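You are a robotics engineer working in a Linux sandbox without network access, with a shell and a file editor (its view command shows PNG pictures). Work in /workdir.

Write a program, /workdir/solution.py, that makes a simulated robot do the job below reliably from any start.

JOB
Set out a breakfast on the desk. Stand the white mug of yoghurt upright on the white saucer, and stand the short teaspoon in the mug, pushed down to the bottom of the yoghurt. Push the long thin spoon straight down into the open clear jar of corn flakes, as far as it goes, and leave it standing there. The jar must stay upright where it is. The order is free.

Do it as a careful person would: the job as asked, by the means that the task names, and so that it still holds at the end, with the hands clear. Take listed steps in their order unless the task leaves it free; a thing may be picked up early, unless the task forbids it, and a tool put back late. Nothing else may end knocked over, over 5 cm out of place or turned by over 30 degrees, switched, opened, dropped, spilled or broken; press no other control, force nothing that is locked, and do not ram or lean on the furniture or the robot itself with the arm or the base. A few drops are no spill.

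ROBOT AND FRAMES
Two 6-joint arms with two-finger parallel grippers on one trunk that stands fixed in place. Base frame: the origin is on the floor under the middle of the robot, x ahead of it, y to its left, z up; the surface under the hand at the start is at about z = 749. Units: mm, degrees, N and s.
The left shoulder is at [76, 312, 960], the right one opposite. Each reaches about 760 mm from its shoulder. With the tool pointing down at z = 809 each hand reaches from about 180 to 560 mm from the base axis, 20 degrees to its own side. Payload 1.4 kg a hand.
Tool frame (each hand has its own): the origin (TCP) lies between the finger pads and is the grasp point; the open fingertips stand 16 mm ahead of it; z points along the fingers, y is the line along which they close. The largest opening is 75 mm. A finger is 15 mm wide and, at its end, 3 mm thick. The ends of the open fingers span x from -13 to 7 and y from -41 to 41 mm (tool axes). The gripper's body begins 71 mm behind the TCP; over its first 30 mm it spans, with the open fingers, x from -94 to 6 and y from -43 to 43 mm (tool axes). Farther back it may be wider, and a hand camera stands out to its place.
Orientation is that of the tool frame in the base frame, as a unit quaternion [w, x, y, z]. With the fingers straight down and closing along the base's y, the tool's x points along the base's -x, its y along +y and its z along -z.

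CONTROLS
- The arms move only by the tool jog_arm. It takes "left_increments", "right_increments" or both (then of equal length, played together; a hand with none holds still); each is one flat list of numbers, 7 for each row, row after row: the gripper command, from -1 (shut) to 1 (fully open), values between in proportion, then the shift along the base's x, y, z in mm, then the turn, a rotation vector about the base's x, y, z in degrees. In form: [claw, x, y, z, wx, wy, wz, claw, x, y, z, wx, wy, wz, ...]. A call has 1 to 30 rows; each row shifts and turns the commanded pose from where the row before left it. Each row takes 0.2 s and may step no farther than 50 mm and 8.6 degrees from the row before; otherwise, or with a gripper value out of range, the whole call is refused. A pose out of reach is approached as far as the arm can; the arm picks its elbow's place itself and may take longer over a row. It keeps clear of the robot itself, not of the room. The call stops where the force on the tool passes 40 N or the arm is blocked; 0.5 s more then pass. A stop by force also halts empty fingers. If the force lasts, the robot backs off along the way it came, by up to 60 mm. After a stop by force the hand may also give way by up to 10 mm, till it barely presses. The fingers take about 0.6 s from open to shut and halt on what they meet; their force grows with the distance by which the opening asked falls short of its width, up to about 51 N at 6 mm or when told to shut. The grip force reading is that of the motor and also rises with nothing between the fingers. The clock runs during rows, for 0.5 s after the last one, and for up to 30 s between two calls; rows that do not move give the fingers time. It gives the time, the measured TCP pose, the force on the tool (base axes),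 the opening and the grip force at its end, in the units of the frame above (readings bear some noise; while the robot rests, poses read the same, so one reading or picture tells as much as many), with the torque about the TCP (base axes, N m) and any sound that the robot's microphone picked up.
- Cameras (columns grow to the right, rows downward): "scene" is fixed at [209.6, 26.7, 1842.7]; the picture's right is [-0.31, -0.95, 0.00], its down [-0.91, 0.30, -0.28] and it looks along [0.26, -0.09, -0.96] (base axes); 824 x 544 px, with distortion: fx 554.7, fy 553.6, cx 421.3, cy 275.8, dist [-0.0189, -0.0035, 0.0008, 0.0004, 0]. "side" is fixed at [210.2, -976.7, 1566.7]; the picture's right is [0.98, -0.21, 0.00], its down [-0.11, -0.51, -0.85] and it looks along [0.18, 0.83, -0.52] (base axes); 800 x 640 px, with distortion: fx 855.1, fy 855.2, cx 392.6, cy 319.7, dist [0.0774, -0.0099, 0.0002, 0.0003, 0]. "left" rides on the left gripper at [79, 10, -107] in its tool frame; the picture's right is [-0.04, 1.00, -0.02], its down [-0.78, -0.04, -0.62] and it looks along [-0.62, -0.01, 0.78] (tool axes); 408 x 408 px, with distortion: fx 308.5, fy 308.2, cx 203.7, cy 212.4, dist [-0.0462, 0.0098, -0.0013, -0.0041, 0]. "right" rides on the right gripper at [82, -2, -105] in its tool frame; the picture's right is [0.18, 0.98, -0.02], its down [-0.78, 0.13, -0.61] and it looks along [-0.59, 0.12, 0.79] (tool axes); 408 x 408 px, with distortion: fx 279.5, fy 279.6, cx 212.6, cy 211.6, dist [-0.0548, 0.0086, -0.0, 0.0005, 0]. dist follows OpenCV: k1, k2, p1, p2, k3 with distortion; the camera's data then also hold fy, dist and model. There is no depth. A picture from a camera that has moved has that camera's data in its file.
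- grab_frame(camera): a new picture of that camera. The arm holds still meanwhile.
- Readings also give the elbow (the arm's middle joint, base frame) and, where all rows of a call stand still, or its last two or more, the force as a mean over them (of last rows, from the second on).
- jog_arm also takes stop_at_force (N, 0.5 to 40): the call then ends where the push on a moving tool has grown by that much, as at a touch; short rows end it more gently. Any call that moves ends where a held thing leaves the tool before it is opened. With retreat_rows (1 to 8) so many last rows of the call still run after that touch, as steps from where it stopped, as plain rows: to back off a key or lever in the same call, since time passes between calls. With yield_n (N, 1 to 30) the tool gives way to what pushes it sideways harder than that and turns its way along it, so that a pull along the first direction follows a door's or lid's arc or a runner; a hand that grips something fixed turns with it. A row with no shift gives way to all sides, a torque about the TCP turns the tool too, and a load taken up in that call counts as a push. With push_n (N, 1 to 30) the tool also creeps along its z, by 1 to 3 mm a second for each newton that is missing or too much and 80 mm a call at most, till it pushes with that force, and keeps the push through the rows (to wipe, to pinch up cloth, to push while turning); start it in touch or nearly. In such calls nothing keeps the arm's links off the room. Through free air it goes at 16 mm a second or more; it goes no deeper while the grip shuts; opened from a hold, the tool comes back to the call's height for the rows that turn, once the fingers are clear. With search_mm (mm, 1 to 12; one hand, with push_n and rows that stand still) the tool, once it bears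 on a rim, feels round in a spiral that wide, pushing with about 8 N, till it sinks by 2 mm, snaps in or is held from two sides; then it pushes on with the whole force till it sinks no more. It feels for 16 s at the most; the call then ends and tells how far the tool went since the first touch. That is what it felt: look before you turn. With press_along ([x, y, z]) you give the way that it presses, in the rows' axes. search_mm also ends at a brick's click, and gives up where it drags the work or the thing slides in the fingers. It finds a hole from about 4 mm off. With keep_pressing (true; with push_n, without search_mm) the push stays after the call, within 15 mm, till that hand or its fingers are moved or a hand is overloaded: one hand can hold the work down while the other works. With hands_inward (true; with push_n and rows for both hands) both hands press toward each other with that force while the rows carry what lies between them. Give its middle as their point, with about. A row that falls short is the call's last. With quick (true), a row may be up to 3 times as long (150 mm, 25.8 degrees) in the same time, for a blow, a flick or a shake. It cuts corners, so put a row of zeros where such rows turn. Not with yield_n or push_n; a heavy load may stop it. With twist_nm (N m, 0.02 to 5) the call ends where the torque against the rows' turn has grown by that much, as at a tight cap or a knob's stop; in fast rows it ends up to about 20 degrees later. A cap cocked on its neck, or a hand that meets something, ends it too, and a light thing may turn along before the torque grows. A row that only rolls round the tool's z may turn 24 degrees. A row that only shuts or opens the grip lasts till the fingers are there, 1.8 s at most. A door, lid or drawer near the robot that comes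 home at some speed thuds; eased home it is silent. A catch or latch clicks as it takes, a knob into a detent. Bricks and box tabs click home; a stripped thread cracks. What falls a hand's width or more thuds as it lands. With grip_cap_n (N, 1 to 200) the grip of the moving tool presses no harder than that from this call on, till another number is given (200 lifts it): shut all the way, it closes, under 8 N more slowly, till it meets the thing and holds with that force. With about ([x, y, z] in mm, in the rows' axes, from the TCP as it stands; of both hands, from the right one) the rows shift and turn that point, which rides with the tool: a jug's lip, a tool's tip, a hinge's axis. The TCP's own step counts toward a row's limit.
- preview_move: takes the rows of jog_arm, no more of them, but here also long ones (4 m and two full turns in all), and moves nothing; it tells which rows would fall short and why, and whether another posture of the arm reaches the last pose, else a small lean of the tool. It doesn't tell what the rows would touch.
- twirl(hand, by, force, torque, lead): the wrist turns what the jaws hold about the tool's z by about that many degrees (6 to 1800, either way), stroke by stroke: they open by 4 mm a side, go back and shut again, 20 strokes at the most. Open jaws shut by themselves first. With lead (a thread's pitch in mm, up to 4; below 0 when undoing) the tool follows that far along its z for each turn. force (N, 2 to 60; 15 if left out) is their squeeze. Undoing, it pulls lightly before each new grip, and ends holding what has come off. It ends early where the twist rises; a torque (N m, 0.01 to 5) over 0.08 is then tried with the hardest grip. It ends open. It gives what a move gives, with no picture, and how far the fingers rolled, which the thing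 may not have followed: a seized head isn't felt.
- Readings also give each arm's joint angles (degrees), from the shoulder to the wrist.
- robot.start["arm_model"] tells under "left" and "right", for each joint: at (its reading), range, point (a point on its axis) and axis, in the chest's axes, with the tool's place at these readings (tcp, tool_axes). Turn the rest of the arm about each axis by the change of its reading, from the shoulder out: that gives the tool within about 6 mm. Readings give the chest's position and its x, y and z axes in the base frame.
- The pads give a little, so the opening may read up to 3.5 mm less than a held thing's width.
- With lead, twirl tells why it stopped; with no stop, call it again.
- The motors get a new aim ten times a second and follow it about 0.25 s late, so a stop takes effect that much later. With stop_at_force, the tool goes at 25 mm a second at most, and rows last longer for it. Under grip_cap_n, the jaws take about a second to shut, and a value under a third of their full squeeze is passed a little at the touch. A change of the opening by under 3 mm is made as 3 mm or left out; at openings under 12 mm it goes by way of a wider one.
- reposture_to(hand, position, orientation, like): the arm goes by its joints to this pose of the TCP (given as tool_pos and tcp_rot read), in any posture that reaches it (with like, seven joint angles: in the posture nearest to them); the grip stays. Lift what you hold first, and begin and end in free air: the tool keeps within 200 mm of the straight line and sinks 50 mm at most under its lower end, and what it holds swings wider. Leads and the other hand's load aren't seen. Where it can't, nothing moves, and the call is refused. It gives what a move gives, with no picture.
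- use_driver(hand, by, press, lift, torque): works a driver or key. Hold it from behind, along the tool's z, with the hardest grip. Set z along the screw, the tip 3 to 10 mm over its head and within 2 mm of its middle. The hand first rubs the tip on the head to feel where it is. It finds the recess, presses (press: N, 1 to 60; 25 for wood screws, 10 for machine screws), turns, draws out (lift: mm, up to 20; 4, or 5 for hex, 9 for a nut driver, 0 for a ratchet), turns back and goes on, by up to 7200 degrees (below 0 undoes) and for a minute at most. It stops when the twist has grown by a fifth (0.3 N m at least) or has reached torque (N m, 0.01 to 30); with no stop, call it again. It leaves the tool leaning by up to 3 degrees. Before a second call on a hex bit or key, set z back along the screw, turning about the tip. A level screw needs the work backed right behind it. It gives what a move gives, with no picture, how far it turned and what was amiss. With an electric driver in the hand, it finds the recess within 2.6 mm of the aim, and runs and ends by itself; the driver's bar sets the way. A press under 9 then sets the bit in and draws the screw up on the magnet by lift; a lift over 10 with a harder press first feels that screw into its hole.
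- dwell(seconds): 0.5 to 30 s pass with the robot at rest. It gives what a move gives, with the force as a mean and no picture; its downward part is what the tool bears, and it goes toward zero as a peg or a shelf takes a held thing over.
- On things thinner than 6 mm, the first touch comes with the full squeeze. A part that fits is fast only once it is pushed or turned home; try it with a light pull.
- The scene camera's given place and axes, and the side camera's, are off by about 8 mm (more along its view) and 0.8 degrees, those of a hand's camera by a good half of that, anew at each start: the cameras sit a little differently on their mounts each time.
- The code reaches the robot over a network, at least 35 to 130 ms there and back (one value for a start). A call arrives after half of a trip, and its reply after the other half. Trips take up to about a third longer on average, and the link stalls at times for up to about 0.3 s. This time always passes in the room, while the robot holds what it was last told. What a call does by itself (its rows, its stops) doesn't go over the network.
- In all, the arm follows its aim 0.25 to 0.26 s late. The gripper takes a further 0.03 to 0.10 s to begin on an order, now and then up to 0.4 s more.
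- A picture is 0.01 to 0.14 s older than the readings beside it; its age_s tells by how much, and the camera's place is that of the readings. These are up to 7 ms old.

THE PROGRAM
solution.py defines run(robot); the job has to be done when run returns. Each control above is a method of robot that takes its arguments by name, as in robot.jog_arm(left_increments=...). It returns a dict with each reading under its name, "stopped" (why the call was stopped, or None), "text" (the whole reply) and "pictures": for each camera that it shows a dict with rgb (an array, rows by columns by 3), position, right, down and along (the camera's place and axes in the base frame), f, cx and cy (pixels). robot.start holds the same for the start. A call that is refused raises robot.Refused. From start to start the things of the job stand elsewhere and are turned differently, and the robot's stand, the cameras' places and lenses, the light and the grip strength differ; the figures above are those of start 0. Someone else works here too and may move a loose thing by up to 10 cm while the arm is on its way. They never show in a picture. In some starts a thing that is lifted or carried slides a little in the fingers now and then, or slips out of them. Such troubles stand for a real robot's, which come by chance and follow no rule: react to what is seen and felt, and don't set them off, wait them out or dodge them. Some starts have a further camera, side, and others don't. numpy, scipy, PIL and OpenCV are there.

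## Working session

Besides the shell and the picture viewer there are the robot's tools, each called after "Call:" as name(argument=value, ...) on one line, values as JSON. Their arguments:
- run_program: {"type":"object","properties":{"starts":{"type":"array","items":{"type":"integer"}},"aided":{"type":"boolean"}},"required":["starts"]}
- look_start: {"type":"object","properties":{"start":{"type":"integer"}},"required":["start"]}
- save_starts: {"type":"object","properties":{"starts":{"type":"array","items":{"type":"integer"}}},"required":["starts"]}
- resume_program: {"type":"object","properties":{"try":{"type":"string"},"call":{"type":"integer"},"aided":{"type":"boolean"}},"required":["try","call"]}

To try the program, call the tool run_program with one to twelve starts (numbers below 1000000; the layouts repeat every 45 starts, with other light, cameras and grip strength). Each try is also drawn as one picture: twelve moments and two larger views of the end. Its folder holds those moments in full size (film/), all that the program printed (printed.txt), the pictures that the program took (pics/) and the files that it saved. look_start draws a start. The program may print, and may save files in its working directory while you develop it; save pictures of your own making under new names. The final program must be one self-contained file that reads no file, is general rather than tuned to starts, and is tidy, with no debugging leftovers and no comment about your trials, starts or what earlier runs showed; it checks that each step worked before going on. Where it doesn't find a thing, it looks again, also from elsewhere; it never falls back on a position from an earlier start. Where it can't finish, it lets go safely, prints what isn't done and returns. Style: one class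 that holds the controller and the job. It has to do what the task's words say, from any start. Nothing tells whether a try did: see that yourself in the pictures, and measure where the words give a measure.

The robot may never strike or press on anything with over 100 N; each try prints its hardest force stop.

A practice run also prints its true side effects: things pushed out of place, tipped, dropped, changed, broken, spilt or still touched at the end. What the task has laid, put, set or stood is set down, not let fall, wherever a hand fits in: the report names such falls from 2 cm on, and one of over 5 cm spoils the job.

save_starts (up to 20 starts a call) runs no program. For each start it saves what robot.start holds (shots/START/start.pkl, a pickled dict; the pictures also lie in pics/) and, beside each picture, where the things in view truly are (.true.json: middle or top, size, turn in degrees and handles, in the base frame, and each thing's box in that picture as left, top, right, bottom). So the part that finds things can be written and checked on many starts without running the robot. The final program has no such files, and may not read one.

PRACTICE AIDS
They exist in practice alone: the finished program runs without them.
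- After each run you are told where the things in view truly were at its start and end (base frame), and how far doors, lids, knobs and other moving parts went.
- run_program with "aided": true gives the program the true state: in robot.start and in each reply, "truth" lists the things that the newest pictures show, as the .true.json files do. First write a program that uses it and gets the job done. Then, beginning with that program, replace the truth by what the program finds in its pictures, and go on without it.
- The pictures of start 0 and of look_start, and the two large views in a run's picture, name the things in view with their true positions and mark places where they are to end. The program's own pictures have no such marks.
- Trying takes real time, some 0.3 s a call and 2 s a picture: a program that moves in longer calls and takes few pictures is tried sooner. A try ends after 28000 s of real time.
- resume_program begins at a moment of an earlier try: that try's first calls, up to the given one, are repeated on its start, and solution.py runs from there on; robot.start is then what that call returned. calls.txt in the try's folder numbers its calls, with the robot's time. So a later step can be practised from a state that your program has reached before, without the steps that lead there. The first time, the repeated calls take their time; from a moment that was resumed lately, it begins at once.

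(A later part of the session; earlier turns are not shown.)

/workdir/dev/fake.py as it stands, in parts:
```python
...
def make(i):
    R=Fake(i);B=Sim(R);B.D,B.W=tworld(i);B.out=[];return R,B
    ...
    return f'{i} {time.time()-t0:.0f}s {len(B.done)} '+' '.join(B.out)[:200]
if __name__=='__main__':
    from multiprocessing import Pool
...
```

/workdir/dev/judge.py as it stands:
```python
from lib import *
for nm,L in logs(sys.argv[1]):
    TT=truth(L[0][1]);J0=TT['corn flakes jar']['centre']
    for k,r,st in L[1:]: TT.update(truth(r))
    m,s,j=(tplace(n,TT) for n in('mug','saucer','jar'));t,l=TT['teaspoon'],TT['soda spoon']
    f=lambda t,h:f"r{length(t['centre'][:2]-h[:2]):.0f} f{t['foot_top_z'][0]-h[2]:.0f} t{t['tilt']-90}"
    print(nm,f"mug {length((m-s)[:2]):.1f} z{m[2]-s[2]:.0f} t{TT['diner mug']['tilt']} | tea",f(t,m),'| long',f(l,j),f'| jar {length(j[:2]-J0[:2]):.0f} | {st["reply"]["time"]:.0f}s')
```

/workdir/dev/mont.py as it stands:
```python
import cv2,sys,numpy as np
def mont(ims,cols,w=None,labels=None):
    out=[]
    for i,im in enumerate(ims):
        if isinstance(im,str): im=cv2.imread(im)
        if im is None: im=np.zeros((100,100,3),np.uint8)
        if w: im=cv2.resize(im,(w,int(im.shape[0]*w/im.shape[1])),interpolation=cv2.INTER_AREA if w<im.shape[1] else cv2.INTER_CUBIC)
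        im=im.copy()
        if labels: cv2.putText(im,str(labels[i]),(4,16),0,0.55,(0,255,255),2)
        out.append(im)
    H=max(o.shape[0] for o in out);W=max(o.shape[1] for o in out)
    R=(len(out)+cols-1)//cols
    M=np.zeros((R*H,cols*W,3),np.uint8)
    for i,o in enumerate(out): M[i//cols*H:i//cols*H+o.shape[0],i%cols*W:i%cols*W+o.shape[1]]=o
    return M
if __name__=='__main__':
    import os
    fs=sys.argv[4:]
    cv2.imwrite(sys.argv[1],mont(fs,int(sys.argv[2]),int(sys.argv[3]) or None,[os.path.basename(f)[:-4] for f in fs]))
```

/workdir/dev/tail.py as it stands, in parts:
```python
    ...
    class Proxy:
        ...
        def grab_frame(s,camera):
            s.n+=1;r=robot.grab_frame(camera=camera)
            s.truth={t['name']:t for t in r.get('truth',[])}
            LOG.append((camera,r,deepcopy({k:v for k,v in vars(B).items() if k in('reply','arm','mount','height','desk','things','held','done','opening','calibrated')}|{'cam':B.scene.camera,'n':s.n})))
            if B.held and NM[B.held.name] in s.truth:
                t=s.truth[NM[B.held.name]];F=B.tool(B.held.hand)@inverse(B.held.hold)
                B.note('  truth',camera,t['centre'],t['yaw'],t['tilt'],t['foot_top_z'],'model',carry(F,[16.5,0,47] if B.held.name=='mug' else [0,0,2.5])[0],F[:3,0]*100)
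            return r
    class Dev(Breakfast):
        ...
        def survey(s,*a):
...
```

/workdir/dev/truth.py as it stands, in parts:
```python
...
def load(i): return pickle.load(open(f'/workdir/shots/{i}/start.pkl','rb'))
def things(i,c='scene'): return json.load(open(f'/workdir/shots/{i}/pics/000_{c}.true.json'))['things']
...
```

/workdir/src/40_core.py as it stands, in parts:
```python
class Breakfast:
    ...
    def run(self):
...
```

Call:
run_program(starts=[446509,45019,90019,867923,467724], aided=true)

```text
start 446509: the program ran to its end; ended at 488 s after 273 calls; force stops 0; side effects: none; picture: runs/045_start446509/film.png
truly, at the start (base frame, mm): diner mug middle [757.0, -94.0, 793.0], turned -97.0 degrees; saucer middle [583.0, -123.0, 756.0], turned 45.0 degrees; teaspoon middle [374.0, -150.0, 748.0], turned 95.0 degrees; soda spoon middle [465.0, 163.0, 748.0], turned -113.0 degrees; corn flakes jar middle [615.0, 65.0, 821.0], turned 61.0 degrees; dial middle [469.0, -339.0, 793.0], turned to 0.0 degrees (shut 0.0, open 355.0); kitchen timer middle [469.0, -339.0, 763.0], turned -43.0 degrees; desk fan speed dial middle [672.0, 373.0, 793.0], turned to 0.0 degrees (shut 0.0, open 120.0); desk fan middle [716.0, 318.0, 945.0], turned -141.0 degrees; desk fan vanes middle [690.0, 351.0, 1011.0], turned to 0.0 degrees (shut 0.0, open 180.0); desk drawer middle [488.0, -9.0, 638.0], slid to 0.0 (shut 0.0, open 300.0); permit file drawer middle [414.0, -705.0, 787.0], slid to 0.0 (shut 0.0, open 360.0); corn flakes jar cap middle [758.0, 81.0, 754.0], turned 122.0 degrees
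truly, at the end (base frame, mm): diner mug middle [576.0, -134.0, 802.0], turned -145.0 degrees; saucer middle [583.0, -123.0, 756.0], turned 45.0 degrees; teaspoon middle [564.0, -131.0, 835.0], turned 13.0 degrees; soda spoon middle [591.0, 77.0, 857.0], turned -21.0 degrees; corn flakes jar middle [615.0, 65.0, 821.0], turned 61.0 degrees; dial middle [469.0, -339.0, 793.0], turned to 0.0 degrees (shut 0.0, open 355.0); kitchen timer middle [469.0, -339.0, 763.0], turned -43.0 degrees; desk fan vanes middle [690.0, 351.0, 1011.0], turned to 0.0 degrees (shut 0.0, open 180.0)
truly, parts that move: dial turns from 0 (shut) to 355 (open) degrees: 0 at the start, 0 to 0 on the way, 0 at the end; desk fan speed dial turns from 0 (shut) to 120 (open) degrees: 0 at the start, 0 to 0 on the way, 0 at the end; desk fan vanes turns from 0 (shut) to 180 (open) degrees: 0 at the start, 0 to 0 on the way, 0 at the end; desk drawer slides from 0 (shut) to 300 (open) mm: 0 at the start, 0 to 0 on the way, 0 at the end; permit file drawer slides from 0 (shut) to 360 (open) mm: 0 at the start, 0 to 0 on the way, 0 at the end; first aid cabinet door turns from 0 (shut) to 105 (open) degrees: 0 at the start, 0 to 0 on the way, 0 at the end

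start 45019: the program ran to its end; ended at 838 s after 452 calls; force stops 0; side effects: none; picture: runs/045_start45019/film.png
truly, at the start (base frame, mm): diner mug middle [757.0, -94.0, 793.0], turned -97.0 degrees; saucer middle [583.0, -123.0, 756.0], turned 45.0 degrees; teaspoon middle [374.0, -150.0, 748.0], turned 95.0 degrees; soda spoon middle [465.0, 163.0, 748.0], turned -113.0 degrees; corn flakes jar middle [615.0, 65.0, 821.0], turned 61.0 degrees; dial middle [469.0, -339.0, 793.0], turned to 0.0 degrees (shut 0.0, open 355.0); kitchen timer middle [469.0, -339.0, 763.0], turned -43.0 degrees; desk fan speed dial middle [672.0, 373.0, 793.0], turned to 0.0 degrees (shut 0.0, open 120.0); desk fan middle [716.0, 318.0, 945.0], turned -141.0 degrees; desk fan vanes middle [690.0, 351.0, 1011.0], turned to 0.0 degrees (shut 0.0, open 180.0); desk drawer middle [488.0, -9.0, 638.0], slid to 0.0 (shut 0.0, open 300.0); permit file drawer middle [414.0, -705.0, 787.0], slid to 0.0 (shut 0.0, open 360.0); corn flakes jar cap middle [758.0, 81.0, 754.0], turned 122.0 degrees
truly, at the end (base frame, mm): diner mug middle [570.0, -119.0, 802.0], turned -179.0 degrees; saucer middle [584.0, -123.0, 756.0], turned 46.0 degrees; teaspoon middle [562.0, -104.0, 837.0], turned -22.0 degrees; soda spoon middle [596.0, 85.0, 857.0], turned -31.0 degrees; corn flakes jar middle [615.0, 65.0, 821.0], turned 61.0 degrees; dial middle [469.0, -339.0, 793.0], turned to 0.0 degrees (shut 0.0, open 355.0); kitchen timer middle [469.0, -339.0, 763.0], turned -43.0 degrees; desk fan vanes middle [690.0, 351.0, 1011.0], turned to 0.0 degrees (shut 0.0, open 180.0)
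truly, parts that move: dial turns from 0 (shut) to 355 (open) degrees: 0 at the start, 0 to 0 on the way, 0 at the end; desk fan speed dial turns from 0 (shut) to 120 (open) degrees: 0 at the start, 0 to 0 on the way, 0 at the end; desk fan vanes turns from 0 (shut) to 180 (open) degrees: 0 at the start, 0 to 0 on the way, 0 at the end; desk drawer slides from 0 (shut) to 300 (open) mm: 0 at the start, 0 to 0 on the way, 0 at the end; permit file drawer slides from 0 (shut) to 360 (open) mm: 0 at the start, 0 to 0 on the way, 0 at the end; first aid cabinet door turns from 0 (shut) to 105 (open) degrees: 0 at the start, 0 to 0 on the way, 0 at the end

start 90019: the program ran to its end; ended at 497 s after 283 calls; force stops 0; side effects: none; picture: runs/045_start90019/film.png
truly, at the start (base frame, mm): diner mug middle [757.0, -94.0, 793.0], turned -97.0 degrees; saucer middle [583.0, -123.0, 756.0], turned 45.0 degrees; teaspoon middle [374.0, -150.0, 748.0], turned 95.0 degrees; soda spoon middle [465.0, 163.0, 748.0], turned -113.0 degrees; corn flakes jar middle [615.0, 65.0, 821.0], turned 61.0 degrees; dial middle [469.0, -339.0, 793.0], turned to 0.0 degrees (shut 0.0, open 355.0); kitchen timer middle [469.0, -339.0, 763.0], turned -43.0 degrees; desk fan speed dial middle [672.0, 373.0, 793.0], turned to 0.0 degrees (shut 0.0, open 120.0); desk fan middle [716.0, 318.0, 945.0], turned -141.0 degrees; desk fan vanes middle [690.0, 351.0, 1011.0], turned to 0.0 degrees (shut 0.0, open 180.0); desk drawer middle [488.0, -9.0, 638.0], slid to 0.0 (shut 0.0, open 300.0); permit file drawer middle [414.0, -705.0, 787.0], slid to 0.0 (shut 0.0, open 360.0); corn flakes jar cap middle [758.0, 81.0, 754.0], turned 122.0 degrees
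truly, at the end (base frame, mm): diner mug middle [579.0, -136.0, 802.0], turned -126.0 degrees; saucer middle [583.0, -123.0, 756.0], turned 45.0 degrees; teaspoon middle [563.0, -131.0, 835.0], turned 27.0 degrees; soda spoon middle [591.0, 78.0, 858.0], turned 10.0 degrees; corn flakes jar middle [615.0, 65.0, 821.0], turned 61.0 degrees; dial middle [469.0, -339.0, 793.0], turned to 0.0 degrees (shut 0.0, open 355.0); kitchen timer middle [469.0, -339.0, 763.0], turned -43.0 degrees; desk fan vanes middle [690.0, 351.0, 1011.0], turned to 0.0 degrees (shut 0.0, open 180.0)
truly, parts that move: dial turns from 0 (shut) to 355 (open) degrees: 0 at the start, 0 to 0 on the way, 0 at the end; desk fan speed dial turns from 0 (shut) to 120 (open) degrees: 0 at the start, 0 to 0 on the way, 0 at the end; desk fan vanes turns from 0 (shut) to 180 (open) degrees: 0 at the start, 0 to 0 on the way, 0 at the end; desk drawer slides from 0 (shut) to 300 (open) mm: 0 at the start, 0 to 0 on the way, 0 at the end; permit file drawer slides from 0 (shut) to 360 (open) mm: 0 at the start, 0 to 0 on the way, 0 at the end; first aid cabinet door turns from 0 (shut) to 105 (open) degrees: 0 at the start, 0 to 0 on the way, 0 at the end

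start 867923: the program ran to its end; ended at 550 s after 284 calls; force stops 0; side effects: none; picture: runs/045_start867923/film.png
truly, at the start (base frame, mm): diner mug middle [731.0, -56.0, 792.0], turned -138.0 degrees; saucer middle [535.0, -78.0, 756.0], turned 91.0 degrees; teaspoon middle [380.0, -35.0, 748.0], turned 162.0 degrees; soda spoon middle [433.0, 205.0, 748.0], turned 92.0 degrees; corn flakes jar middle [549.0, 123.0, 820.0], turned 107.0 degrees; dial middle [407.0, -281.0, 793.0], turned to 0.0 degrees (shut 0.0, open 355.0); kitchen timer middle [407.0, -281.0, 762.0], turned -106.0 degrees; desk fan speed dial middle [562.0, 355.0, 792.0], turned to 0.0 degrees (shut 0.0, open 120.0); desk fan middle [612.0, 306.0, 945.0], turned -135.0 degrees; desk fan vanes middle [582.0, 335.0, 1010.0], turned to 0.0 degrees (shut 0.0, open 180.0); desk drawer middle [471.0, -13.0, 637.0], slid to 0.0 (shut 0.0, open 300.0); permit file drawer middle [500.0, -713.0, 787.0], slid to 0.0 (shut 0.0, open 360.0)
truly, at the end (base frame, mm): diner mug middle [547.0, -83.0, 801.0], turned -28.0 degrees; saucer middle [535.0, -78.0, 756.0], turned 91.0 degrees; teaspoon middle [511.0, -58.0, 836.0], turned -43.0 degrees; soda spoon middle [521.0, 127.0, 857.0], turned -12.0 degrees; corn flakes jar middle [549.0, 123.0, 820.0], turned 107.0 degrees; desk fan vanes middle [582.0, 335.0, 1010.0], turned to 0.0 degrees (shut 0.0, open 180.0); dial middle [407.0, -281.0, 793.0], turned to 0.0 degrees (shut 0.0, open 355.0); kitchen timer middle [407.0, -281.0, 762.0], turned -106.0 degrees; desk fan speed dial middle [562.0, 355.0, 792.0], turned to 0.0 degrees (shut 0.0, open 120.0); desk fan middle [612.0, 306.0, 945.0], turned -135.0 degrees
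truly, parts that move: dial turns from 0 (shut) to 355 (open) degrees: 0 at the start, 0 to 0 on the way, 0 at the end; desk fan speed dial turns from 0 (shut) to 120 (open) degrees: 0 at the start, 0 to 0 on the way, 0 at the end; desk fan vanes turns from 0 (shut) to 180 (open) degrees: 0 at the start, 0 to 0 on the way, 0 at the end; desk drawer slides from 0 (shut) to 300 (open) mm: 0 at the start, 0 to 0 on the way, 0 at the end; permit file drawer slides from 0 (shut) to 360 (open) mm: 0 at the start, 0 to 0 on the way, 0 at the end; first aid cabinet door turns from 0 (shut) to 105 (open) degrees: 0 at the start, 0 to 0 on the way, 0 at the end

start 467724: the program ran to its end; ended at 476 s after 250 calls; force stops 0; side effects: none; picture: runs/045_start467724/film.png
truly, at the start (base frame, mm): diner mug middle [696.0, -212.0, 798.0], turned -169.0 degrees; saucer middle [489.0, -134.0, 762.0], turned -89.0 degrees; teaspoon middle [361.0, -67.0, 754.0], turned -75.0 degrees; soda spoon middle [332.0, 112.0, 754.0], turned -59.0 degrees; corn flakes jar middle [505.0, 37.0, 826.0], turned -113.0 degrees; dial middle [452.0, -300.0, 799.0], turned to 0.0 degrees (shut 0.0, open 355.0); kitchen timer middle [452.0, -300.0, 768.0], turned -86.0 degrees; desk fan middle [514.0, 348.0, 951.0], turned -133.0 degrees; desk fan speed dial middle [463.0, 395.0, 798.0], turned to 0.0 degrees (shut 0.0, open 120.0); desk fan vanes middle [483.0, 376.0, 1016.0], turned to 0.0 degrees (shut 0.0, open 180.0); desk drawer middle [452.0, 1.0, 643.0], slid to 0.0 (shut 0.0, open 300.0); corn flakes jar cap middle [650.0, 96.0, 759.0], turned -152.0 degrees; permit file drawer middle [511.0, -697.0, 793.0], slid to 0.0 (shut 0.0, open 360.0)
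truly, at the end (base frame, mm): diner mug middle [475.0, -129.0, 807.0], turned 170.0 degrees; saucer middle [489.0, -134.0, 762.0], turned -89.0 degrees; teaspoon middle [463.0, -130.0, 842.0], turned 2.0 degrees; soda spoon middle [481.0, 23.0, 863.0], turned 29.0 degrees; corn flakes jar middle [505.0, 37.0, 826.0], turned -113.0 degrees; desk fan vanes middle [483.0, 376.0, 1016.0], turned to 0.0 degrees (shut 0.0, open 180.0); desk fan middle [514.0, 348.0, 951.0], turned -133.0 degrees; desk fan speed dial middle [463.0, 395.0, 798.0], turned to 0.0 degrees (shut 0.0, open 120.0); dial middle [452.0, -300.0, 799.0], turned to 0.0 degrees (shut 0.0, open 355.0); kitchen timer middle [452.0, -300.0, 768.0], turned -86.0 degrees
truly, parts that move: dial turns from 0 (shut) to 355 (open) degrees: 0 at the start, 0 to 0 on the way, 0 at the end; desk fan speed dial turns from 0 (shut) to 120 (open) degrees: 0 at the start, 0 to 0 on the way, 0 at the end; desk fan vanes turns from 0 (shut) to 180 (open) degrees: 0 at the start, 0 to 0 on the way, 0 at the end; desk drawer slides from 0 (shut) to 300 (open) mm: 0 at the start, 0 to 0 on the way, 0 at the end; permit file drawer slides from 0 (shut) to 360 (open) mm: 0 at the start, 0 to 0 on the way, 0 at the end; first aid cabinet door turns from 0 (shut) to 105 (open) degrees: 0 at the start, 0 to 0 on the way, 0 at the end
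```

```bash
cd /workdir/dev; export OMP_NUM_THREADS=1; python3 judge.py '045*'; python3 brief.py 045 | cut -c1-700; cat lg.sh; grep -n "plan\|TROUBLE\|shut\|mug off" ../runs/045_start45019/log.txt | cut -c1-150
```

```text
045_446509 mug 6.7 z9 t0 | tea r26 f7 t15 | long r27 f4 t9 | jar 0 | 487s
045_45019 mug 5.0 z9 t0 | tea r29 f7 t9 | long r28 f4 t5 | jar 0 | 838s
045_467724 mug 3.1 z9 t0 | tea r28 f7 t11 | long r28 f4 t6 | jar 0 | 476s
045_867923 mug 3.8 z9 t0 | tea r28 f7 t11 | long r28 f4 t5 | jar 0 | 550s
045_90019 mug 5.7 z9 t0 | tea r27 f7 t16 | long r27 f4 t8 | jar 0 | 497s
== 045:446509 
3 lon L~18 z1. 44./18. 
23 lon L~22 z1. 28./18. cl0.78 down=3.6 shut=10.9 t1 t1 bottom=2.0 t0 
59 lon L28 z1. -84./18. cl0.89 down=3.6 shut=10.9 t0 t93 touch=-11.7 bottom=-14.7 t93 
118 mug L-999 z1.  !136 no hand has room to bring the mug to the saucer 
138 mug R~-8 z0.4  cl0.44 down=1.5 shut=11.3 t0 t1 bottom=-2.0 t2 
189 mug R29 z0.9  cl0.58 down=0.7 shut=8.6 t2 t2 bottom=-0.1 t3 off6.14 
227 tea R27 z1. -51.5/18. cl0.89 down=2.1 shut=10.9 t1 t94 touch=2.7 bottom=1.1 t96 off6.49
== 045:45019 
3 lon L~18 z1. 28./18. 
24 lon L~22 z1. 12./18. cl0.73 down=1.5 shut=11.0 t1 t1 bottom=0.5 t0 
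61 lon L28 z1. -84./18. cl0.97 down=1.4 shut=11.0 t1 t93 touch=0.9 bottom=0.3 t93 
121 mug R~-11 z0.4  !139 no hand has room to bring the mug to the saucer 
141 mug R~-6 z0.4  cl0.3 !151 the mug is no longer where it was 
154 mug R~-8 z0.4  cl0.44 down=1.9 shut=9.9 t8 !169 held thing left the tool 
174 mug R~4 z0.5  cl0.37 down=-1.6 shut=12.1 t0 !191 held thing left the tool 
196 mug R~7 z0.5  cl0.47 down=-2.0 shut=14.4 t10 t15 bottom=8.2 t16 
257 mug R29 z0.9  cl0.6 down=-1.2 shut=8.1 t2 t2 bottom=-0.8 t2 off4.16 
297 tea R28 z1. -51.5/18. cl0.88 down=3.2 shut=11.0 !312 held thing left the tool off3.28 
317 tea R26 z1. -51.5/18. cl0.88 down=3.0 shut=11.0 t1 !335 held thing left the tool off5.71 
340 tea R~21 z1. -41.4/17. cl0.84 down=3.8 shut=10.8 !356 held thing left the tool off5.71 
362 tea R~21 z1. -41.4/17. cl0.86 down=3.2 shut=10.6 t1 t1 bottom=2.0 t1 off3.16 
397 tea L28 z1. -51.5/18. cl0.83 down=2.2 shut=11.0 t1 t93 touch=1.8 bottom=-0.8 t94 off5.9
== 045:467724 
3 lon L22 z0.9 -95.3/17.4 
27 lon L22 z0.9 -92.9/17.4 cl0.29 !35 the long spoon is no longer where it was 
37 lon L24 z0.9 -95.3/17.4 cl0.86 down=2.7 shut=10.8 t0 t94 touch=-1.9 bottom=-3.1 t93 
94 mug R~9 z0.6  
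115 mug R~12 z0.6  cl0.5 down=0.9 shut=7.7 t0 t1 bottom=-1.3 t1 
157 mug R29 z0.9  cl0.63 down=1.4 shut=6.0 t3 t4 bottom=-1.9 t4 off2.5 
202 tea R28 z1. -51.5/18. cl0.83 down=1.9 shut=10.8 t1 t95 touch=-1.0 bottom=-1.7 t95 off2.41
== 045:867923 
3 lon L12 z0.9 -90./20.2 
27 lon L18 z0.9 -90./20.2 cl0.97 down=1.8 shut=11.0 t0 t93 touch=7.0 bottom=5.9 t93 
82 mug R~-1 z0.4  
103 mug R~-15 z0.4  !103 no hand has room to bring the mug to the saucer 
104 mug R~-15 z0.4  cl0.63 down=-2.2 shut=10.8 t10 t10 bottom=3.5 t8 
148 mug R30 z1.  cl0.56 down=1.0 shut=4.4 t1 t1 bottom=10.6 t0 off3.9 
197 tea L~21 z1. 15.5/16. cl0.09 !202 the teaspoon is no longer where it was off3.88 
204 tea L~20 z1. 31.5/16. cl0.77 down=3.4 shut=21.8 t0 t0 bottom=3.7 t0 off3.85 
239 tea L28 z1. -51.5/18. cl0.88 down=2.1 shut=11.0 t0 t94 touch=9.1 bottom=7.3 t95 off3.92
== 045:90019 
3 lon L~18 z1. 28./18. 
23 lon L~22 z1. -4./18. cl0.99 down=5.3 shut=11.0 t0 t0 bottom=3.4 t1 
59 lon L28 z1. -84./18. cl0.94 down=4.5 shut=11.0 t1 t94 touch=3.0 bottom=1.3 t96 
115 mug R~0 z0.5  
135 mug R~-6 z0.4  cl0.48 down=1.2 shut=11.2 t1 t1 bottom=2.6 t1 
183 mug R29 z0.9  cl0.48 down=-2.1 shut=7.5 t1 t0 bottom=-5.6 t1 off5.92 
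238 tea R28 z1. -51.5/18. cl0.9 down=2.2 shut=11.0 t1 t95 touch=4.1 bottom=1.8 t97 off5.91
awk -F'[][ ]' -v a=$3 -v b=$4 '$2>=a && $2<=b' /workdir/runs/$(printf %03d $1)_start$2/log.txt | grep -v "survey\|^Taking" | sed 's/  */ /g; s/\[ /[/g' | cut -c1-${5:-150}
3:[3 13s] mug off saucer 182.92
4:[3 13s] plan long spoon left False 18.5 [ 0.2 -0.  -1. ] [28.  0. 18.]
6:[24 70s] mug off saucer 188.49
7:[24 70s] plan long spoon left False 21.5 [ 0.2 -0.  -1. ] [12.  0. 18.]
19:[37 98s] shut 11.0 54.7
38:[61 136s] mug off saucer 188.6
39:[61 136s] plan long spoon left True 28.0 [ 0.2 -0.  -1. ] [-84.   0.  18.]
53:[75 164s] shut 11.0 55.7
96:[121 229s] mug off saucer 188.31
97:[121 229s] plan mug right False -10.64 [-0.5  0.8 -0.4] [-27.  -21.3  94.9]
98:[139 274s] TROUBLE no hand has room to bring the mug to the saucer
101:[141 282s] mug off saucer 185.09
102:[141 282s] plan mug right False -6.42 [-0.6  0.7 -0.4] [-22.9 -25.7  94.9]
112:[151 306s] TROUBLE the mug is no longer where it was
115:[154 314s] mug off saucer 185.16
116:[154 314s] plan mug right False -7.95 [-0.5  0.8 -0.4] [-27.  -21.3  94.9]
126:[164 340s] shut 9.9 55.3
130:[169 347s] TROUBLE stopped in row 10 (right hand): the held thing left the tool; the commanded pose is now the measured one
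136:[174 358s] mug off saucer 169.79
137:[174 358s] plan mug right False 4.0 [-0.6  0.7 -0.5] [-26.9 -20.9  90.5]
148:[185 385s] shut 12.1 55.2
153:[191 394s] TROUBLE stopped in row 9 (right hand): the held thing left the tool; the commanded pose is now the measured one
159:[196 404s] mug off saucer 162.55
160:[196 404s] plan mug right False 7.14 [-0.3  0.8 -0.5] [-32.4 -10.4  90.5]
173:[208 432s] shut 14.4 54.5
220:[257 510s] mug off saucer 108.33
221:[257 510s] plan mug right True 29.0 [-0.3 -0.1 -0.9] [-1.1 34.3 92.4]
233:[268 535s] shut 8.1 54.4
261:[297 575s] mug off saucer 4.16
262:[297 575s] plan teaspoon right True 27.8 [ 0.2 -0.  -1. ] [-51.5   0.   18. ]
275:[310 600s] shut 11.0 55.1
276:[312 603s] TROUBLE stopped in row 4 (right hand): the held thing left the tool; the commanded pose is now the measured one
282:[317 612s] mug off saucer 3.28
283:[317 612s] plan teaspoon right True 26.3 [ 0.2 -0.  -1. ] [-51.5   0.   18. ]
295:[329 637s] shut 11.0 55.1
300:[335 644s] TROUBLE stopped in row 5 (right hand): the held thing left the tool; the commanded pose is now the measured one
306:[340 653s] mug off saucer 5.71
307:[340 653s] plan teaspoon right False 21.3 [ 0.2 -0.  -1. ] [-41.4   0.   17. ]
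320:[353 679s] shut 10.8 55.4
322:[356 682s] TROUBLE stopped in row 1 (right hand): the held thing left the tool; the commanded pose is now the measured one
329:[362 692s] mug off saucer 5.71
330:[362 692s] plan teaspoon right False 21.3 [ 0.2 -0.  -1. ] [-41.4   0.   17. ]
342:[374 718s] shut 10.6 55.4
362:[397 750s] mug off saucer 3.16
363:[397 750s] plan teaspoon left True 27.8 [ 0.2 -0.  -1. ] [-51.5   0.   18. ]
376:[411 779s] shut 11.0 55.1
414:[452 838s] mug off saucer 5.9
```

```bash
cd /workdir/dev; export OMP_NUM_THREADS=1 OPENBLAS_NUM_THREADS=1; cat > g26.py <<'E'
from fake import *
def job(a):
    i,d=a;R,B=make(i);d=np.r_[d,0];B.D=B.D+d;B.W={k:v+d for k,v in B.W.items()}
    with contextlib.redirect_stdout(io.StringIO()): B.run()
    s=' '.join(B.out)
    return None if len(B.done)==3 and '!' not in s else f'{i} {d[:3]} {len(B.done)} '+s.replace('no hand has room to bring the','NR')[:230]
if __name__=='__main__':
    from multiprocessing import Pool
    L=[i for i in TR.STARTS if i<45]+[68,70]
    for o in Pool(2).imap(job,[(i,d) for i in L for d in ((12,8,0),(12,-8,0),(-12,8,0),(-12,-8,0))]):
        if o: print(o,flush=True)
E
nohup python3 g26.py > g26.txt 2>&1 &
sleep 570; cat g26.txt
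```

```text
1 [12  8  0] 3 call calr(1) !NR long spoon to the jar |mR~2 |mR30 v30 |tR~20 |tR28 v30 |lR~-29 |lL~-8 |lL28 v31
1 [12 -8  0] 3 call calr(1) !NR long spoon to the jar |mR~13 |mR30 v32 |tR~20 |tR28 v32 |lL~-29 |lR~-4 |lR25 v33
1 [-12   8   0] 3 call calr !NR long spoon to the jar |mR~15 |mR30 v22 |tR~20 |tR27 v30 |lR~-27 |lL~-3 |lR8 v33
1 [-12  -8   0] 3 call calr(1) !NR long spoon to the jar |mR~15 |mR30 v24 |tR~20 |tR28 v32 |lR~-28 |lL~-5 |lR~12 |lR26 v29
12 [12 -8  0] 3 call calr !NR long spoon to the jar |mR~10 |mR30 v22 |tR~4 |tR20 v64 |lL~-12 |lR-4 v41
13 [12  8  0] 3 calr |lR20 v20 |mR~3 HIGH40 |mR30 !no clear way for the mug |mR29 v2 |tR28 v54
13 [12 -8  0] 3 calr |lR21 v18 |mR~3 HIGH40 |mR30 !no clear way for the mug |mR29 v4 |tR28 v50
19 [12  8  0] 2 call |lL~22 |lL28 v39 |mL-999 calr !NR mug to the saucer |mL-999 !NR mug to the saucer |mL-999 !NR mug to the saucer |mL-999 !NR mug to the saucer |mL-999 !NR mug to the saucer |tR26 v72
19 [12 -8  0] 3 call |lL~22 |lL28 v39 calr !NR mug to the saucer |mR~-13 |mR26 v18 |tR28 v34
```

```bash
cd /workdir/dev; for i in $(seq 57); do pgrep -f g26.py >/dev/null || break; sleep 10; done; pgrep -f g26.py | wc -l; cat g26.txt
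```

```text
0
1 [12  8  0] 3 call calr(1) !NR long spoon to the jar |mR~2 |mR30 v30 |tR~20 |tR28 v30 |lR~-29 |lL~-8 |lL28 v31
1 [12 -8  0] 3 call calr(1) !NR long spoon to the jar |mR~13 |mR30 v32 |tR~20 |tR28 v32 |lL~-29 |lR~-4 |lR25 v33
1 [-12   8   0] 3 call calr !NR long spoon to the jar |mR~15 |mR30 v22 |tR~20 |tR27 v30 |lR~-27 |lL~-3 |lR8 v33
1 [-12  -8   0] 3 call calr(1) !NR long spoon to the jar |mR~15 |mR30 v24 |tR~20 |tR28 v32 |lR~-28 |lL~-5 |lR~12 |lR26 v29
12 [12 -8  0] 3 call calr !NR long spoon to the jar |mR~10 |mR30 v22 |tR~4 |tR20 v64 |lL~-12 |lR-4 v41
13 [12  8  0] 3 calr |lR20 v20 |mR~3 HIGH40 |mR30 !no clear way for the mug |mR29 v2 |tR28 v54
13 [12 -8  0] 3 calr |lR21 v18 |mR~3 HIGH40 |mR30 !no clear way for the mug |mR29 v4 |tR28 v50
19 [12  8  0] 2 call |lL~22 |lL28 v39 |mL-999 calr !NR mug to the saucer |mL-999 !NR mug to the saucer |mL-999 !NR mug to the saucer |mL-999 !NR mug to the saucer |mL-999 !NR mug to the saucer |tR26 v72
19 [12 -8  0] 3 call |lL~22 |lL28 v39 calr !NR mug to the saucer |mR~-13 |mR26 v18 |tR28 v34
multiprocessing.pool.RemoteTraceback: 
"""
Traceback (most recent call last):
  File "/workdir/dev/g26.py", line 3, in job
    i,d=a;R,B=make(i);d=np.r_[d,0];B.D=B.D+d;B.W={k:v+d for k,v in B.W.items()}
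              ~~~~^^^
  File "/workdir/dev/fake.py", line 42, in make
    R=Fake(i);B=Sim(R);B.D,B.W=tworld(i);B.out=[];return R,B
                               ~~~~~~^^^
  File "/workdir/dev/lib.py", line 17, in tworld
    d=TR.allthings(i);F=TR.deskframe(d)
  File "/workdir/dev/truth.py", line 33, in allthings
    d=allthings1(i)
  File "/workdir/dev/truth.py", line 44, in allthings1
    d.update({t['name']:t for t in things(i,c)})
                                   ~~~~~~^^^^^
  File "/workdir/dev/truth.py", line 31, in things
    def things(i,c='scene'): return json.load(open(f'/workdir/shots/{i}/pics/000_{c}.true.json'))['things']
                                              ~~~~^^^^^^^^^^^^^^^^^^^^^^^^^^^^^^^^^^^^^^^^^^^^^^
FileNotFoundError: [Errno 2] No such file or directory: '/workdir/shots/68/pics/000_left.true.json'
"""

The above exception was the direct cause of the following exception:

Traceback (most recent call last):
  File "/workdir/dev/g26.py", line 10, in <module>
    for o in Pool(2).imap(job,[(i,d) for i in L for d in ((12,8,0),(12,-8,0),(-12,8,0),(-12,-8,0))]):
             ~~~~~~~~~~~~^^^^^^^^^^^^^^^^^^^^^^^^^^^^^^^^^^^^^^^^^^^^^^^^^^^^^^^^^^^^^^^^^^^^^^^^^^^
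FileNotFoundError: [Errno 2] No such file or directory: '/workdir/shots/68/pics/000_left.true.json'
```

```bash
cd /workdir/dev; export OMP_NUM_THREADS=1 OPENBLAS_NUM_THREADS=1; sed -i 's/L=\[i for i in TR.STARTS if i<45\]+\[68,70\]/L=[int(a) for a in sys.argv[1:]]/' g26.py; python3 g26.py 1013 1015; echo checked; cat mkres.py; cat ../runs/043_start867923/printed.txt; grep -n "left the tool" ../runs/043_start867923/calls.txt | cut -c1-200; head -5 ../runs/043_start867923/calls.txt | cut -c1-200; ls ../runs/043_start867923/pics | grep scene.png | tr '\n' ' '
```

```text
checked
from lib import *
import base64
run,start,call=map(int,sys.argv[1:4]);d=f'/workdir/runs/{run:03d}_start{start}'
L=pickle.load(open(d+'/log.pkl','rb'));J=pickle.load(open(d+'/jog.pkl','rb'))
st=[s for k,r,s in L[1:] if s['n']<=call][-1];st.pop('reply')
st['aim']={h:a for n,h,a,*_ in J if n<=call}
src=''.join(open(f).read() for f in sorted(glob.glob('/workdir/src/*.py')))
tail=open('tail.py').read().replace('P=Proxy();B=Dev(P)','''P=Proxy();P.start={**robot.start,'pictures':{c:robot.grab_frame(camera=c)['pictures'][c] for c in('scene','left','right')}};B=Dev(P)
    import base64;st=pickle.loads(base64.b64decode(STATE));B.aim.update(st.pop('aim'));B.scene.camera=st.pop('cam');vars(B).update(st)''').replace('B.run()','exp(B,robot)')
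open('../solution.py','w').write(src+f'\nSTATE={base64.b64encode(pickle.dumps(st))!r}\n'+open(sys.argv[4]).read()+tail)
Taking a new look: the mug is no longer where it was
Taking a new look: stopped in row 8 (right hand): the held thing left the tool; the commanded pose is now the measured one
Taking a new look: stopped in row 6 (right hand): the held thing left the tool; the commanded pose is now the measured one
Taking a new look: the mug is no longer where it was
Taking a new look: the saucer is no longer where it was
Taking a new look: the saucer is no longer where it was
Taking a new look: stopped in row 3 (left hand): the held thing left the tool; the commanded pose is now the measured one
1 10.8 s jog_arm
2 14.3 s jog_arm
3 14.4 s grab_frame
4 28.6 s jog_arm
5 29.6 s jog_arm
000_scene.png 004_scene.png 036_scene.png 045_scene.png 065_scene.png 101_scene.png 125_scene.png 135_scene.png 139_scene.png 145_scene.png 175_scene.png 180_scene.png 216_scene.png 220_scene.png 241_scene.png 245_scene.png 248_scene.png 252_scene.png 270_scene.png 296_scene.png 301_scene.png 321_scene.png 344_scene.png 348_scene.png 364_scene.png 382_scene.png 386_scene.png 403_scene.png 407_scene.png 437_scene.png 441_scene.png 457_scene.png 480_scene.png multiprocessing.pool.RemoteTraceback: 
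"""
Traceback (most recent call last):
  File "/workdir/dev/g26.py", line 3, in job
    i,d=a;R,B=make(i);d=np.r_[d,0];B.D=B.D+d;B.W={k:v+d for k,v in B.W.items()}
              ~~~~^^^
  File "/workdir/dev/fake.py", line 42, in make
    R=Fake(i);B=Sim(R);B.D,B.W=tworld(i);B.out=[];return R,B
                               ~~~~~~^^^
  File "/workdir/dev/lib.py", line 17, in tworld
    d=TR.allthings(i);F=TR.deskframe(d)
  File "/workdir/dev/truth.py", line 33, in allthings
    d=allthings1(i)
  File "/workdir/dev/truth.py", line 44, in allthings1
    d.update({t['name']:t for t in things(i,c)})
                                   ~~~~~~^^^^^
  File "/workdir/dev/truth.py", line 31, in things
    def things(i,c='scene'): return json.load(open(f'/workdir/shots/{i}/pics/000_{c}.true.json'))['things']
                                              ~~~~^^^^^^^^^^^^^^^^^^^^^^^^^^^^^^^^^^^^^^^^^^^^^^
FileNotFoundError: [Errno 2] No such file or directory: '/workdir/shots/1013/pics/000_left.true.json'
"""

The above exception was the direct cause of the following exception:

Traceback (most recent call last):
  File "/workdir/dev/g26.py", line 10, in <module>
    for o in Pool(2).imap(job,[(i,d) for i in L for d in ((12,8,0),(12,-8,0),(-12,8,0),(-12,-8,0))]):
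             ~~~~~~~~~~~~^^^^^^^^^^^^^^^^^^^^^^^^^^^^^^^^^^^^^^^^^^^^^^^^^^^^^^^^^^^^^^^^^^^^^^^^^^^
FileNotFoundError: [Errno 2] No such file or directory: '/workdir/shots/1013/pics/000_left.true.json'
```

```bash
cd /workdir/dev; export OMP_NUM_THREADS=1; sed -n 25,50p truth.py; grep -n "STARTS" truth.py; for s in 23 25 68 70 1013 1015; do echo $s: $(ls ../shots/$s ../shots/$s/pics); done; python3 -c "
import pickle,glob
for s in (23,25,68,70,1013,1015):
    try:
        d=pickle.load(open(f'../shots/{s}/start.pkl','rb'));print(s,list(d['pictures']),d['left_tool_pos'],d['right_tool_pos'],d['text'][:80].replace('\n',' '))
    except Exception as e: print(s,e)
print([d.split('/')[-1] for d in sorted(glob.glob('../runs/*_start*')) if int(d.split('start')[1].split('_')[0])%45 in (23,25)])"
```

```text
    f=lambda x:pose(rv(x[:3])@C0[:3,:3],C0[:3,3]+x[3:])
    s=least_squares(lambda x:np.r_[boxres(p,f(x),things).ravel(),x[:3]/10,x[3:]/30],np.zeros(6),loss='soft_l1')
    return f(s.x),boxres(p,f(s.x),things)
import glob
STARTS=sorted(int(f.split('/')[3]) for f in glob.glob('/workdir/shots/*/pics/000_scene.true.json'))
def load(i): return pickle.load(open(f'/workdir/shots/{i}/start.pkl','rb'))
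def things(i,c='scene'): return json.load(open(f'/workdir/shots/{i}/pics/000_{c}.true.json'))['things']
def allthings(i):
    d=allthings1(i)
    for j in STARTS:
        if j%45==i%45 and j!=i:
            e=allthings1(j);dz=d['saucer']['centre'][2]-e['saucer']['centre'][2]
            if np.linalg.norm(np.subtract(d['saucer']['centre'],e['saucer']['centre'])[:2])>1: continue
            for n,t in e.items():
                if n not in d and 'foot_top_z' in t: t['centre'][2]+=dz;t['foot_top_z']=[z+dz for z in t['foot_top_z']];d[n]=t
    return d
def allthings1(i):
    d={}
    for c in ['left','right','side','scene']:
        d.update({t['name']:t for t in things(i,c)})
    return d
def deskframe(d):
    t=d['desk drawer'];c=np.array(t['centre']);h=np.array(t['handles'][0]);a=np.degrees(np.arctan2(c[1]-h[1],c[0]-h[0]))
    return pose(rv([0,0,a]),[c[0],c[1],d['saucer']['foot_top_z'][0]])
def ortho(p,C,F,x0,x1,y0,y1,s):
    xs=np.arange(x1,x0,-s);ys=np.arange(y1,y0,-s);Y,X=np.meshgrid(ys,xs)
29:STARTS=sorted(int(f.split('/')[3]) for f in glob.glob('/workdir/shots/*/pics/000_scene.true.json'))
34:    for j in STARTS:
23: ../shots/23: pics start.pkl ../shots/23/pics: 000_left.json 000_left.png 000_right.json 000_right.png 000_scene.json 000_scene.png 000_side.json 000_side.png
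25: ../shots/25: pics start.pkl ../shots/25/pics: 000_left.json 000_left.png 000_right.json 000_right.png 000_scene.json 000_scene.png 000_side.json 000_side.png
68: ../shots/68: pics start.pkl ../shots/68/pics: 000_left.json 000_left.png 000_right.json 000_right.png 000_scene.json 000_scene.png 000_side.json 000_side.png
70: ../shots/70: pics start.pkl ../shots/70/pics: 000_left.json 000_left.png 000_right.json 000_right.png 000_scene.json 000_scene.png 000_side.json 000_side.png
1013: ../shots/1013: pics start.pkl ../shots/1013/pics: 000_left.json 000_left.png 000_right.json 000_right.png 000_scene.json 000_scene.png 000_side.json 000_side.png
1015: ../shots/1015: pics start.pkl ../shots/1015/pics: 000_left.json 000_left.png 000_right.json 000_right.png 000_scene.json 000_scene.png 000_side.json 000_side.png
23 ['scene', 'right', 'left', 'side'] [304.0, 302.4, 888.0] [393.8, -299.0, 884.0] time: 0.0 left_tool_pos: [304.0, 302.4, 888.0] left_tcp_rot: [-0.003, 0.0, 1.0, 
25 ['scene', 'right', 'left', 'side'] [304.6, 299.3, 886.0] [393.6, -303.1, 884.3] time: 0.0 left_tool_pos: [304.6, 299.3, 886.0] left_tcp_rot: [-0.003, 0.004, 1.0
68 ['scene', 'right', 'left', 'side'] [301.6, 299.5, 887.5] [393.7, -298.9, 884.2] time: 0.0 left_tool_pos: [301.6, 299.5, 887.5] left_tcp_rot: [-0.008, 0.005, 1.0
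70 ['scene', 'right', 'left', 'side'] [305.7, 300.4, 886.3] [393.4, -300.7, 884.1] time: 0.0 left_tool_pos: [305.7, 300.4, 886.3] left_tcp_rot: [0.0, -0.001, 1.0, 
1013 ['scene', 'right', 'left', 'side'] [303.0, 300.6, 888.9] [393.9, -298.9, 884.2] time: 0.0 left_tool_pos: [303.0, 300.6, 888.9] left_tcp_rot: [-0.004, -0.001, 1.
1015 ['scene', 'right', 'left', 'side'] [305.4, 300.2, 886.4] [393.7, -299.5, 884.5] time: 0.0 left_tool_pos: [305.4, 300.2, 886.4] left_tcp_rot: [0.0, 0.005, 1.0, 0
['020_start23', '020_start25', '021_start23', '022_start23', '023_start23', '024_start23']
```

```bash
cd /workdir/dev; export OMP_NUM_THREADS=1; cat g23.py; python3 g23.py 043_start867923 580 -78 420 210 325 m2.png 2>&1 | tail -2
python3 - <<'E'
import glob
src=''.join(open(f).read() for f in sorted(glob.glob('/workdir/src/*.py')))
tail=open('tail.py').read().replace('P=Proxy();B=Dev(P)','''P=Proxy();P.start={**robot.start,'pictures':{c:robot.grab_frame(camera=c)['pictures'][c] for c in('scene','left','right')}};B=Dev(P)
    B.survey(B.first_views[:1]);B.done={'long spoon'};B.things['standing long spoon']=B.things['jar']-[28,0,0,0]''')
open('../solution.py','w').write(src+tail)
E
```

```text
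import sys,glob,json,cv2,numpy as np
from mont import mont
ims=[];lab=[];d='/workdir/runs/'+sys.argv[1];x,y,w,lo,hi=map(float,sys.argv[2:7])
for f in sorted(glob.glob(d+'/pics/*scene.png')):
    n=int(f.split('/')[-1][:3])
    if not lo<=n<=hi: continue
    c=json.load(open(f[:-3]+'json'));im=cv2.imread(f)
    p=np.array([x,y,790])-c['position'];z=p@c['along'];u=(c['cx']+c['f']*(p@c['right'])/z,c['cy']+c['f']*(p@c['down'])/z);h=int(c['f']*w/z)
    ims.append(cv2.getRectSubPix(im,(h,h),u));lab.append(n)
cv2.imwrite(sys.argv[7],mont(ims,6,260,lab))
```

View /workdir/dev/m2.png

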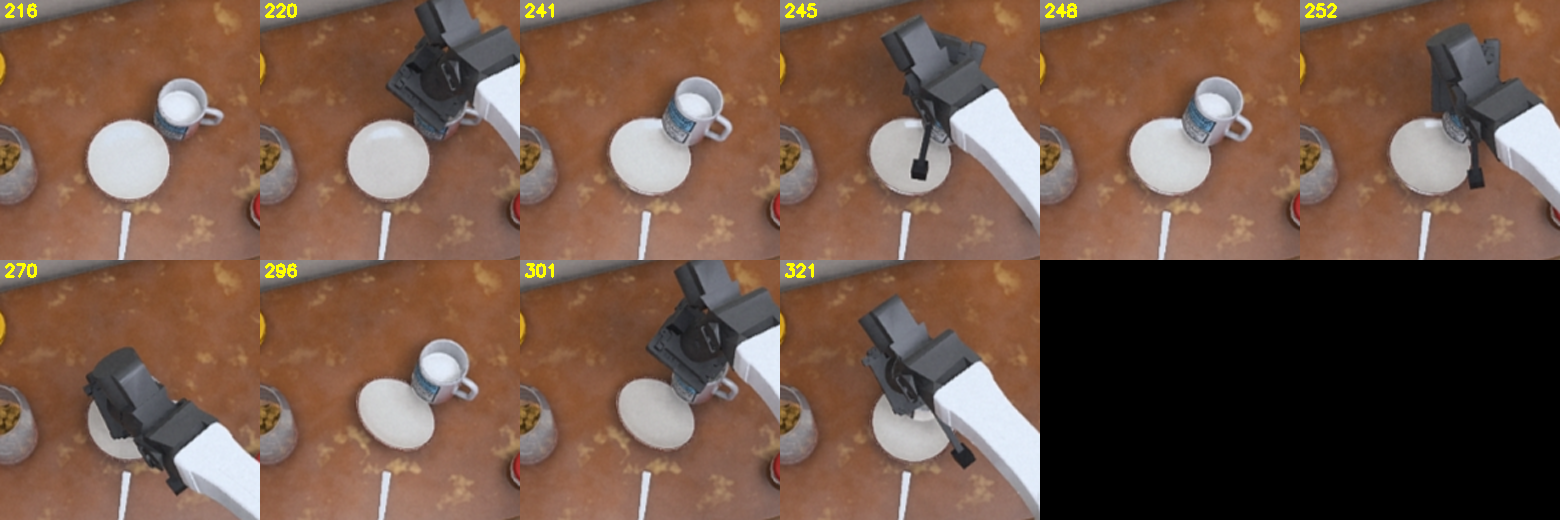

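Call:
resume_program(try="043_start867923", call=247, aided=true)

```text
start 867923: the program ran to its end; ended at 1382 s after 466 calls; force stops 0; side effects: none; picture: runs/046_start867923/film.png
truly, at the start (base frame, mm): diner mug middle [731.0, -56.0, 792.0], turned -138.0 degrees; saucer middle [535.0, -78.0, 756.0], turned 91.0 degrees; teaspoon middle [380.0, -35.0, 748.0], turned 162.0 degrees; soda spoon middle [433.0, 205.0, 748.0], turned 92.0 degrees; corn flakes jar middle [549.0, 123.0, 820.0], turned 107.0 degrees; dial middle [407.0, -281.0, 793.0], turned to 0.0 degrees (shut 0.0, open 355.0); kitchen timer middle [407.0, -281.0, 762.0], turned -106.0 degrees; desk fan speed dial middle [562.0, 355.0, 792.0], turned to 0.0 degrees (shut 0.0, open 120.0); desk fan middle [612.0, 306.0, 945.0], turned -135.0 degrees; desk fan vanes middle [582.0, 335.0, 1010.0], turned to 0.0 degrees (shut 0.0, open 180.0); desk drawer middle [471.0, -13.0, 637.0], slid to 0.0 (shut 0.0, open 300.0); permit file drawer middle [500.0, -713.0, 787.0], slid to 0.0 (shut 0.0, open 360.0)
truly, at the end (base frame, mm): diner mug middle [528.0, -96.0, 801.0], turned -98.0 degrees; saucer middle [532.0, -78.0, 756.0], turned 94.0 degrees; teaspoon middle [506.0, -90.0, 837.0], turned 64.0 degrees; soda spoon middle [521.0, 126.0, 857.0], turned -11.0 degrees; corn flakes jar middle [549.0, 123.0, 820.0], turned 107.0 degrees; desk fan vanes middle [582.0, 335.0, 1010.0], turned to 0.0 degrees (shut 0.0, open 180.0); dial middle [407.0, -281.0, 793.0], turned to 0.0 degrees (shut 0.0, open 355.0); kitchen timer middle [407.0, -281.0, 762.0], turned -106.0 degrees; desk fan speed dial middle [562.0, 355.0, 792.0], turned to 0.0 degrees (shut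 0.0, open 120.0); desk fan middle [612.0, 306.0, 945.0], turned -135.0 degrees
truly, parts that move: dial turns from 0 (shut) to 355 (open) degrees: 0 at the start, 0 to 0 on the way, 0 at the end; desk fan speed dial turns from 0 (shut) to 120 (open) degrees: 0 at the start, 0 to 0 on the way, 0 at the end; desk fan vanes turns from 0 (shut) to 180 (open) degrees: 0 at the start, 0 to 0 on the way, 0 at the end; desk drawer slides from 0 (shut) to 300 (open) mm: 0 at the start, 0 to 0 on the way, 0 at the end; permit file drawer slides from 0 (shut) to 360 (open) mm: 0 at the start, 0 to 0 on the way, 0 at the end; first aid cabinet door turns from 0 (shut) to 105 (open) degrees: 0 at the start, 0 to 0 on the way, 0 at the end
```

```bash
cd /workdir/dev; export OMP_NUM_THREADS=1; python3 brief.py 046 | cut -c1-300; grep "confirm saucer" ../runs/046_start867923/log.txt; python3 g23.py 046_start867923 580 -78 480 0 999 m2.png
```

```text
== 046:867923 
3 mug R26 z0.9  
25 mug R26 z0.8  cl0.34 down=1.3 shut=7.9 t1 !47 the saucer is no longer where it was t3 bottom=1.3 t2 
75 mug R26 z0.8  cl0.51 down=1.2 shut=9.0 t1 t1 bottom=-2.1 t1 off6.34 
119 tea R~21 z1. 28.5/18. cl0.88 down=4.8 !133 the teaspoon is not in the fingers off6.07 
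138 tea R~20 z1. 28.5/18. cl0.88 down=4.9 !152 the teaspoon is not in the fingers off6.03 
157 tea L~19 z1. 15.5/16. off5.89 
179 tea L~21 z1. 15.5/16. cl0.78 down=2.1 shut=11.0 t1 t1 bottom=2.3 t0 off5.85 
214 tea L28 z1. -51.5/18. cl0.87 down=2.4 shut=11.0 !231 held thing left the tool off5.9 
237 tea L26 z1. -51.5/18. cl0.47 !243 the teaspoon is no longer where it was off5.72 
246 tea R25 z0.9 -62.8/17.4 cl0.88 down=9.6 !259 the teaspoon is not in the fingers off5.92 
264 tea R24 z0.9 -62.8/17.4 cl0.88 down=8.9 !277 the teaspoon is not in the fingers off5.73 
282 tea R19 z0.9 -62.8/17.4 cl0.87 down=9.3 !295 the teaspoon is not in the fingers off5.75 
300 tea R~21 z1. -38.5/16. cl0.85 down=10.3 !314 the teaspoon is not in the fingers off5.95 
319 tea R~20 z1. -38.5/16. cl0.85 down=10.4 !333 the teaspoon is not in the fingers off5.77 
338 tea R~18 z0.9 -50.9/19.9 cl0.77 down=6.3 !351 the teaspoon is not in the fingers off5.82 
356 tea L~18 z1. -38.4/16. cl0.95 down=3.4 shut=11.0 t1 t1 bottom=1.9 t0 off5.85 
393 tea R28 z1. -51.5/18. cl0.96 down=3.6 !407 the teaspoon is not in the fingers off5.7 
412 tea R26 z1. -51.5/18. cl0.95 down=2.9 shut=10.8 t4 t90 touch=2.2 bottom=1.9 t90 off5.85
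[29 610s] confirm saucer 41 0.92
[47 635s] confirm saucer 20 -0.02
[82 692s] confirm saucer 72 0.98
[100 716s] confirm saucer 24 0.96
[124 756s] confirm saucer 30 0.95
[143 792s] confirm saucer 30 0.95
[183 887s] confirm saucer 38 0.97
[219 945s] confirm saucer 70 0.96
[242 988s] confirm saucer 70 0.96
[250 1011s] confirm saucer 68 0.95
[268 1045s] confirm saucer 70 0.95
[286 1078s] confirm saucer 70 0.95
[305 1113s] confirm saucer 50 0.96
[323 1146s] confirm saucer 50 0.96
[342 1181s] confirm saucer 64 0.95
[361 1217s] confirm saucer 46 0.97
[398 1278s] confirm saucer 64 0.96
[418 1315s] confirm saucer 64 0.96
[437 1345s] confirm saucer 48 0.95
```

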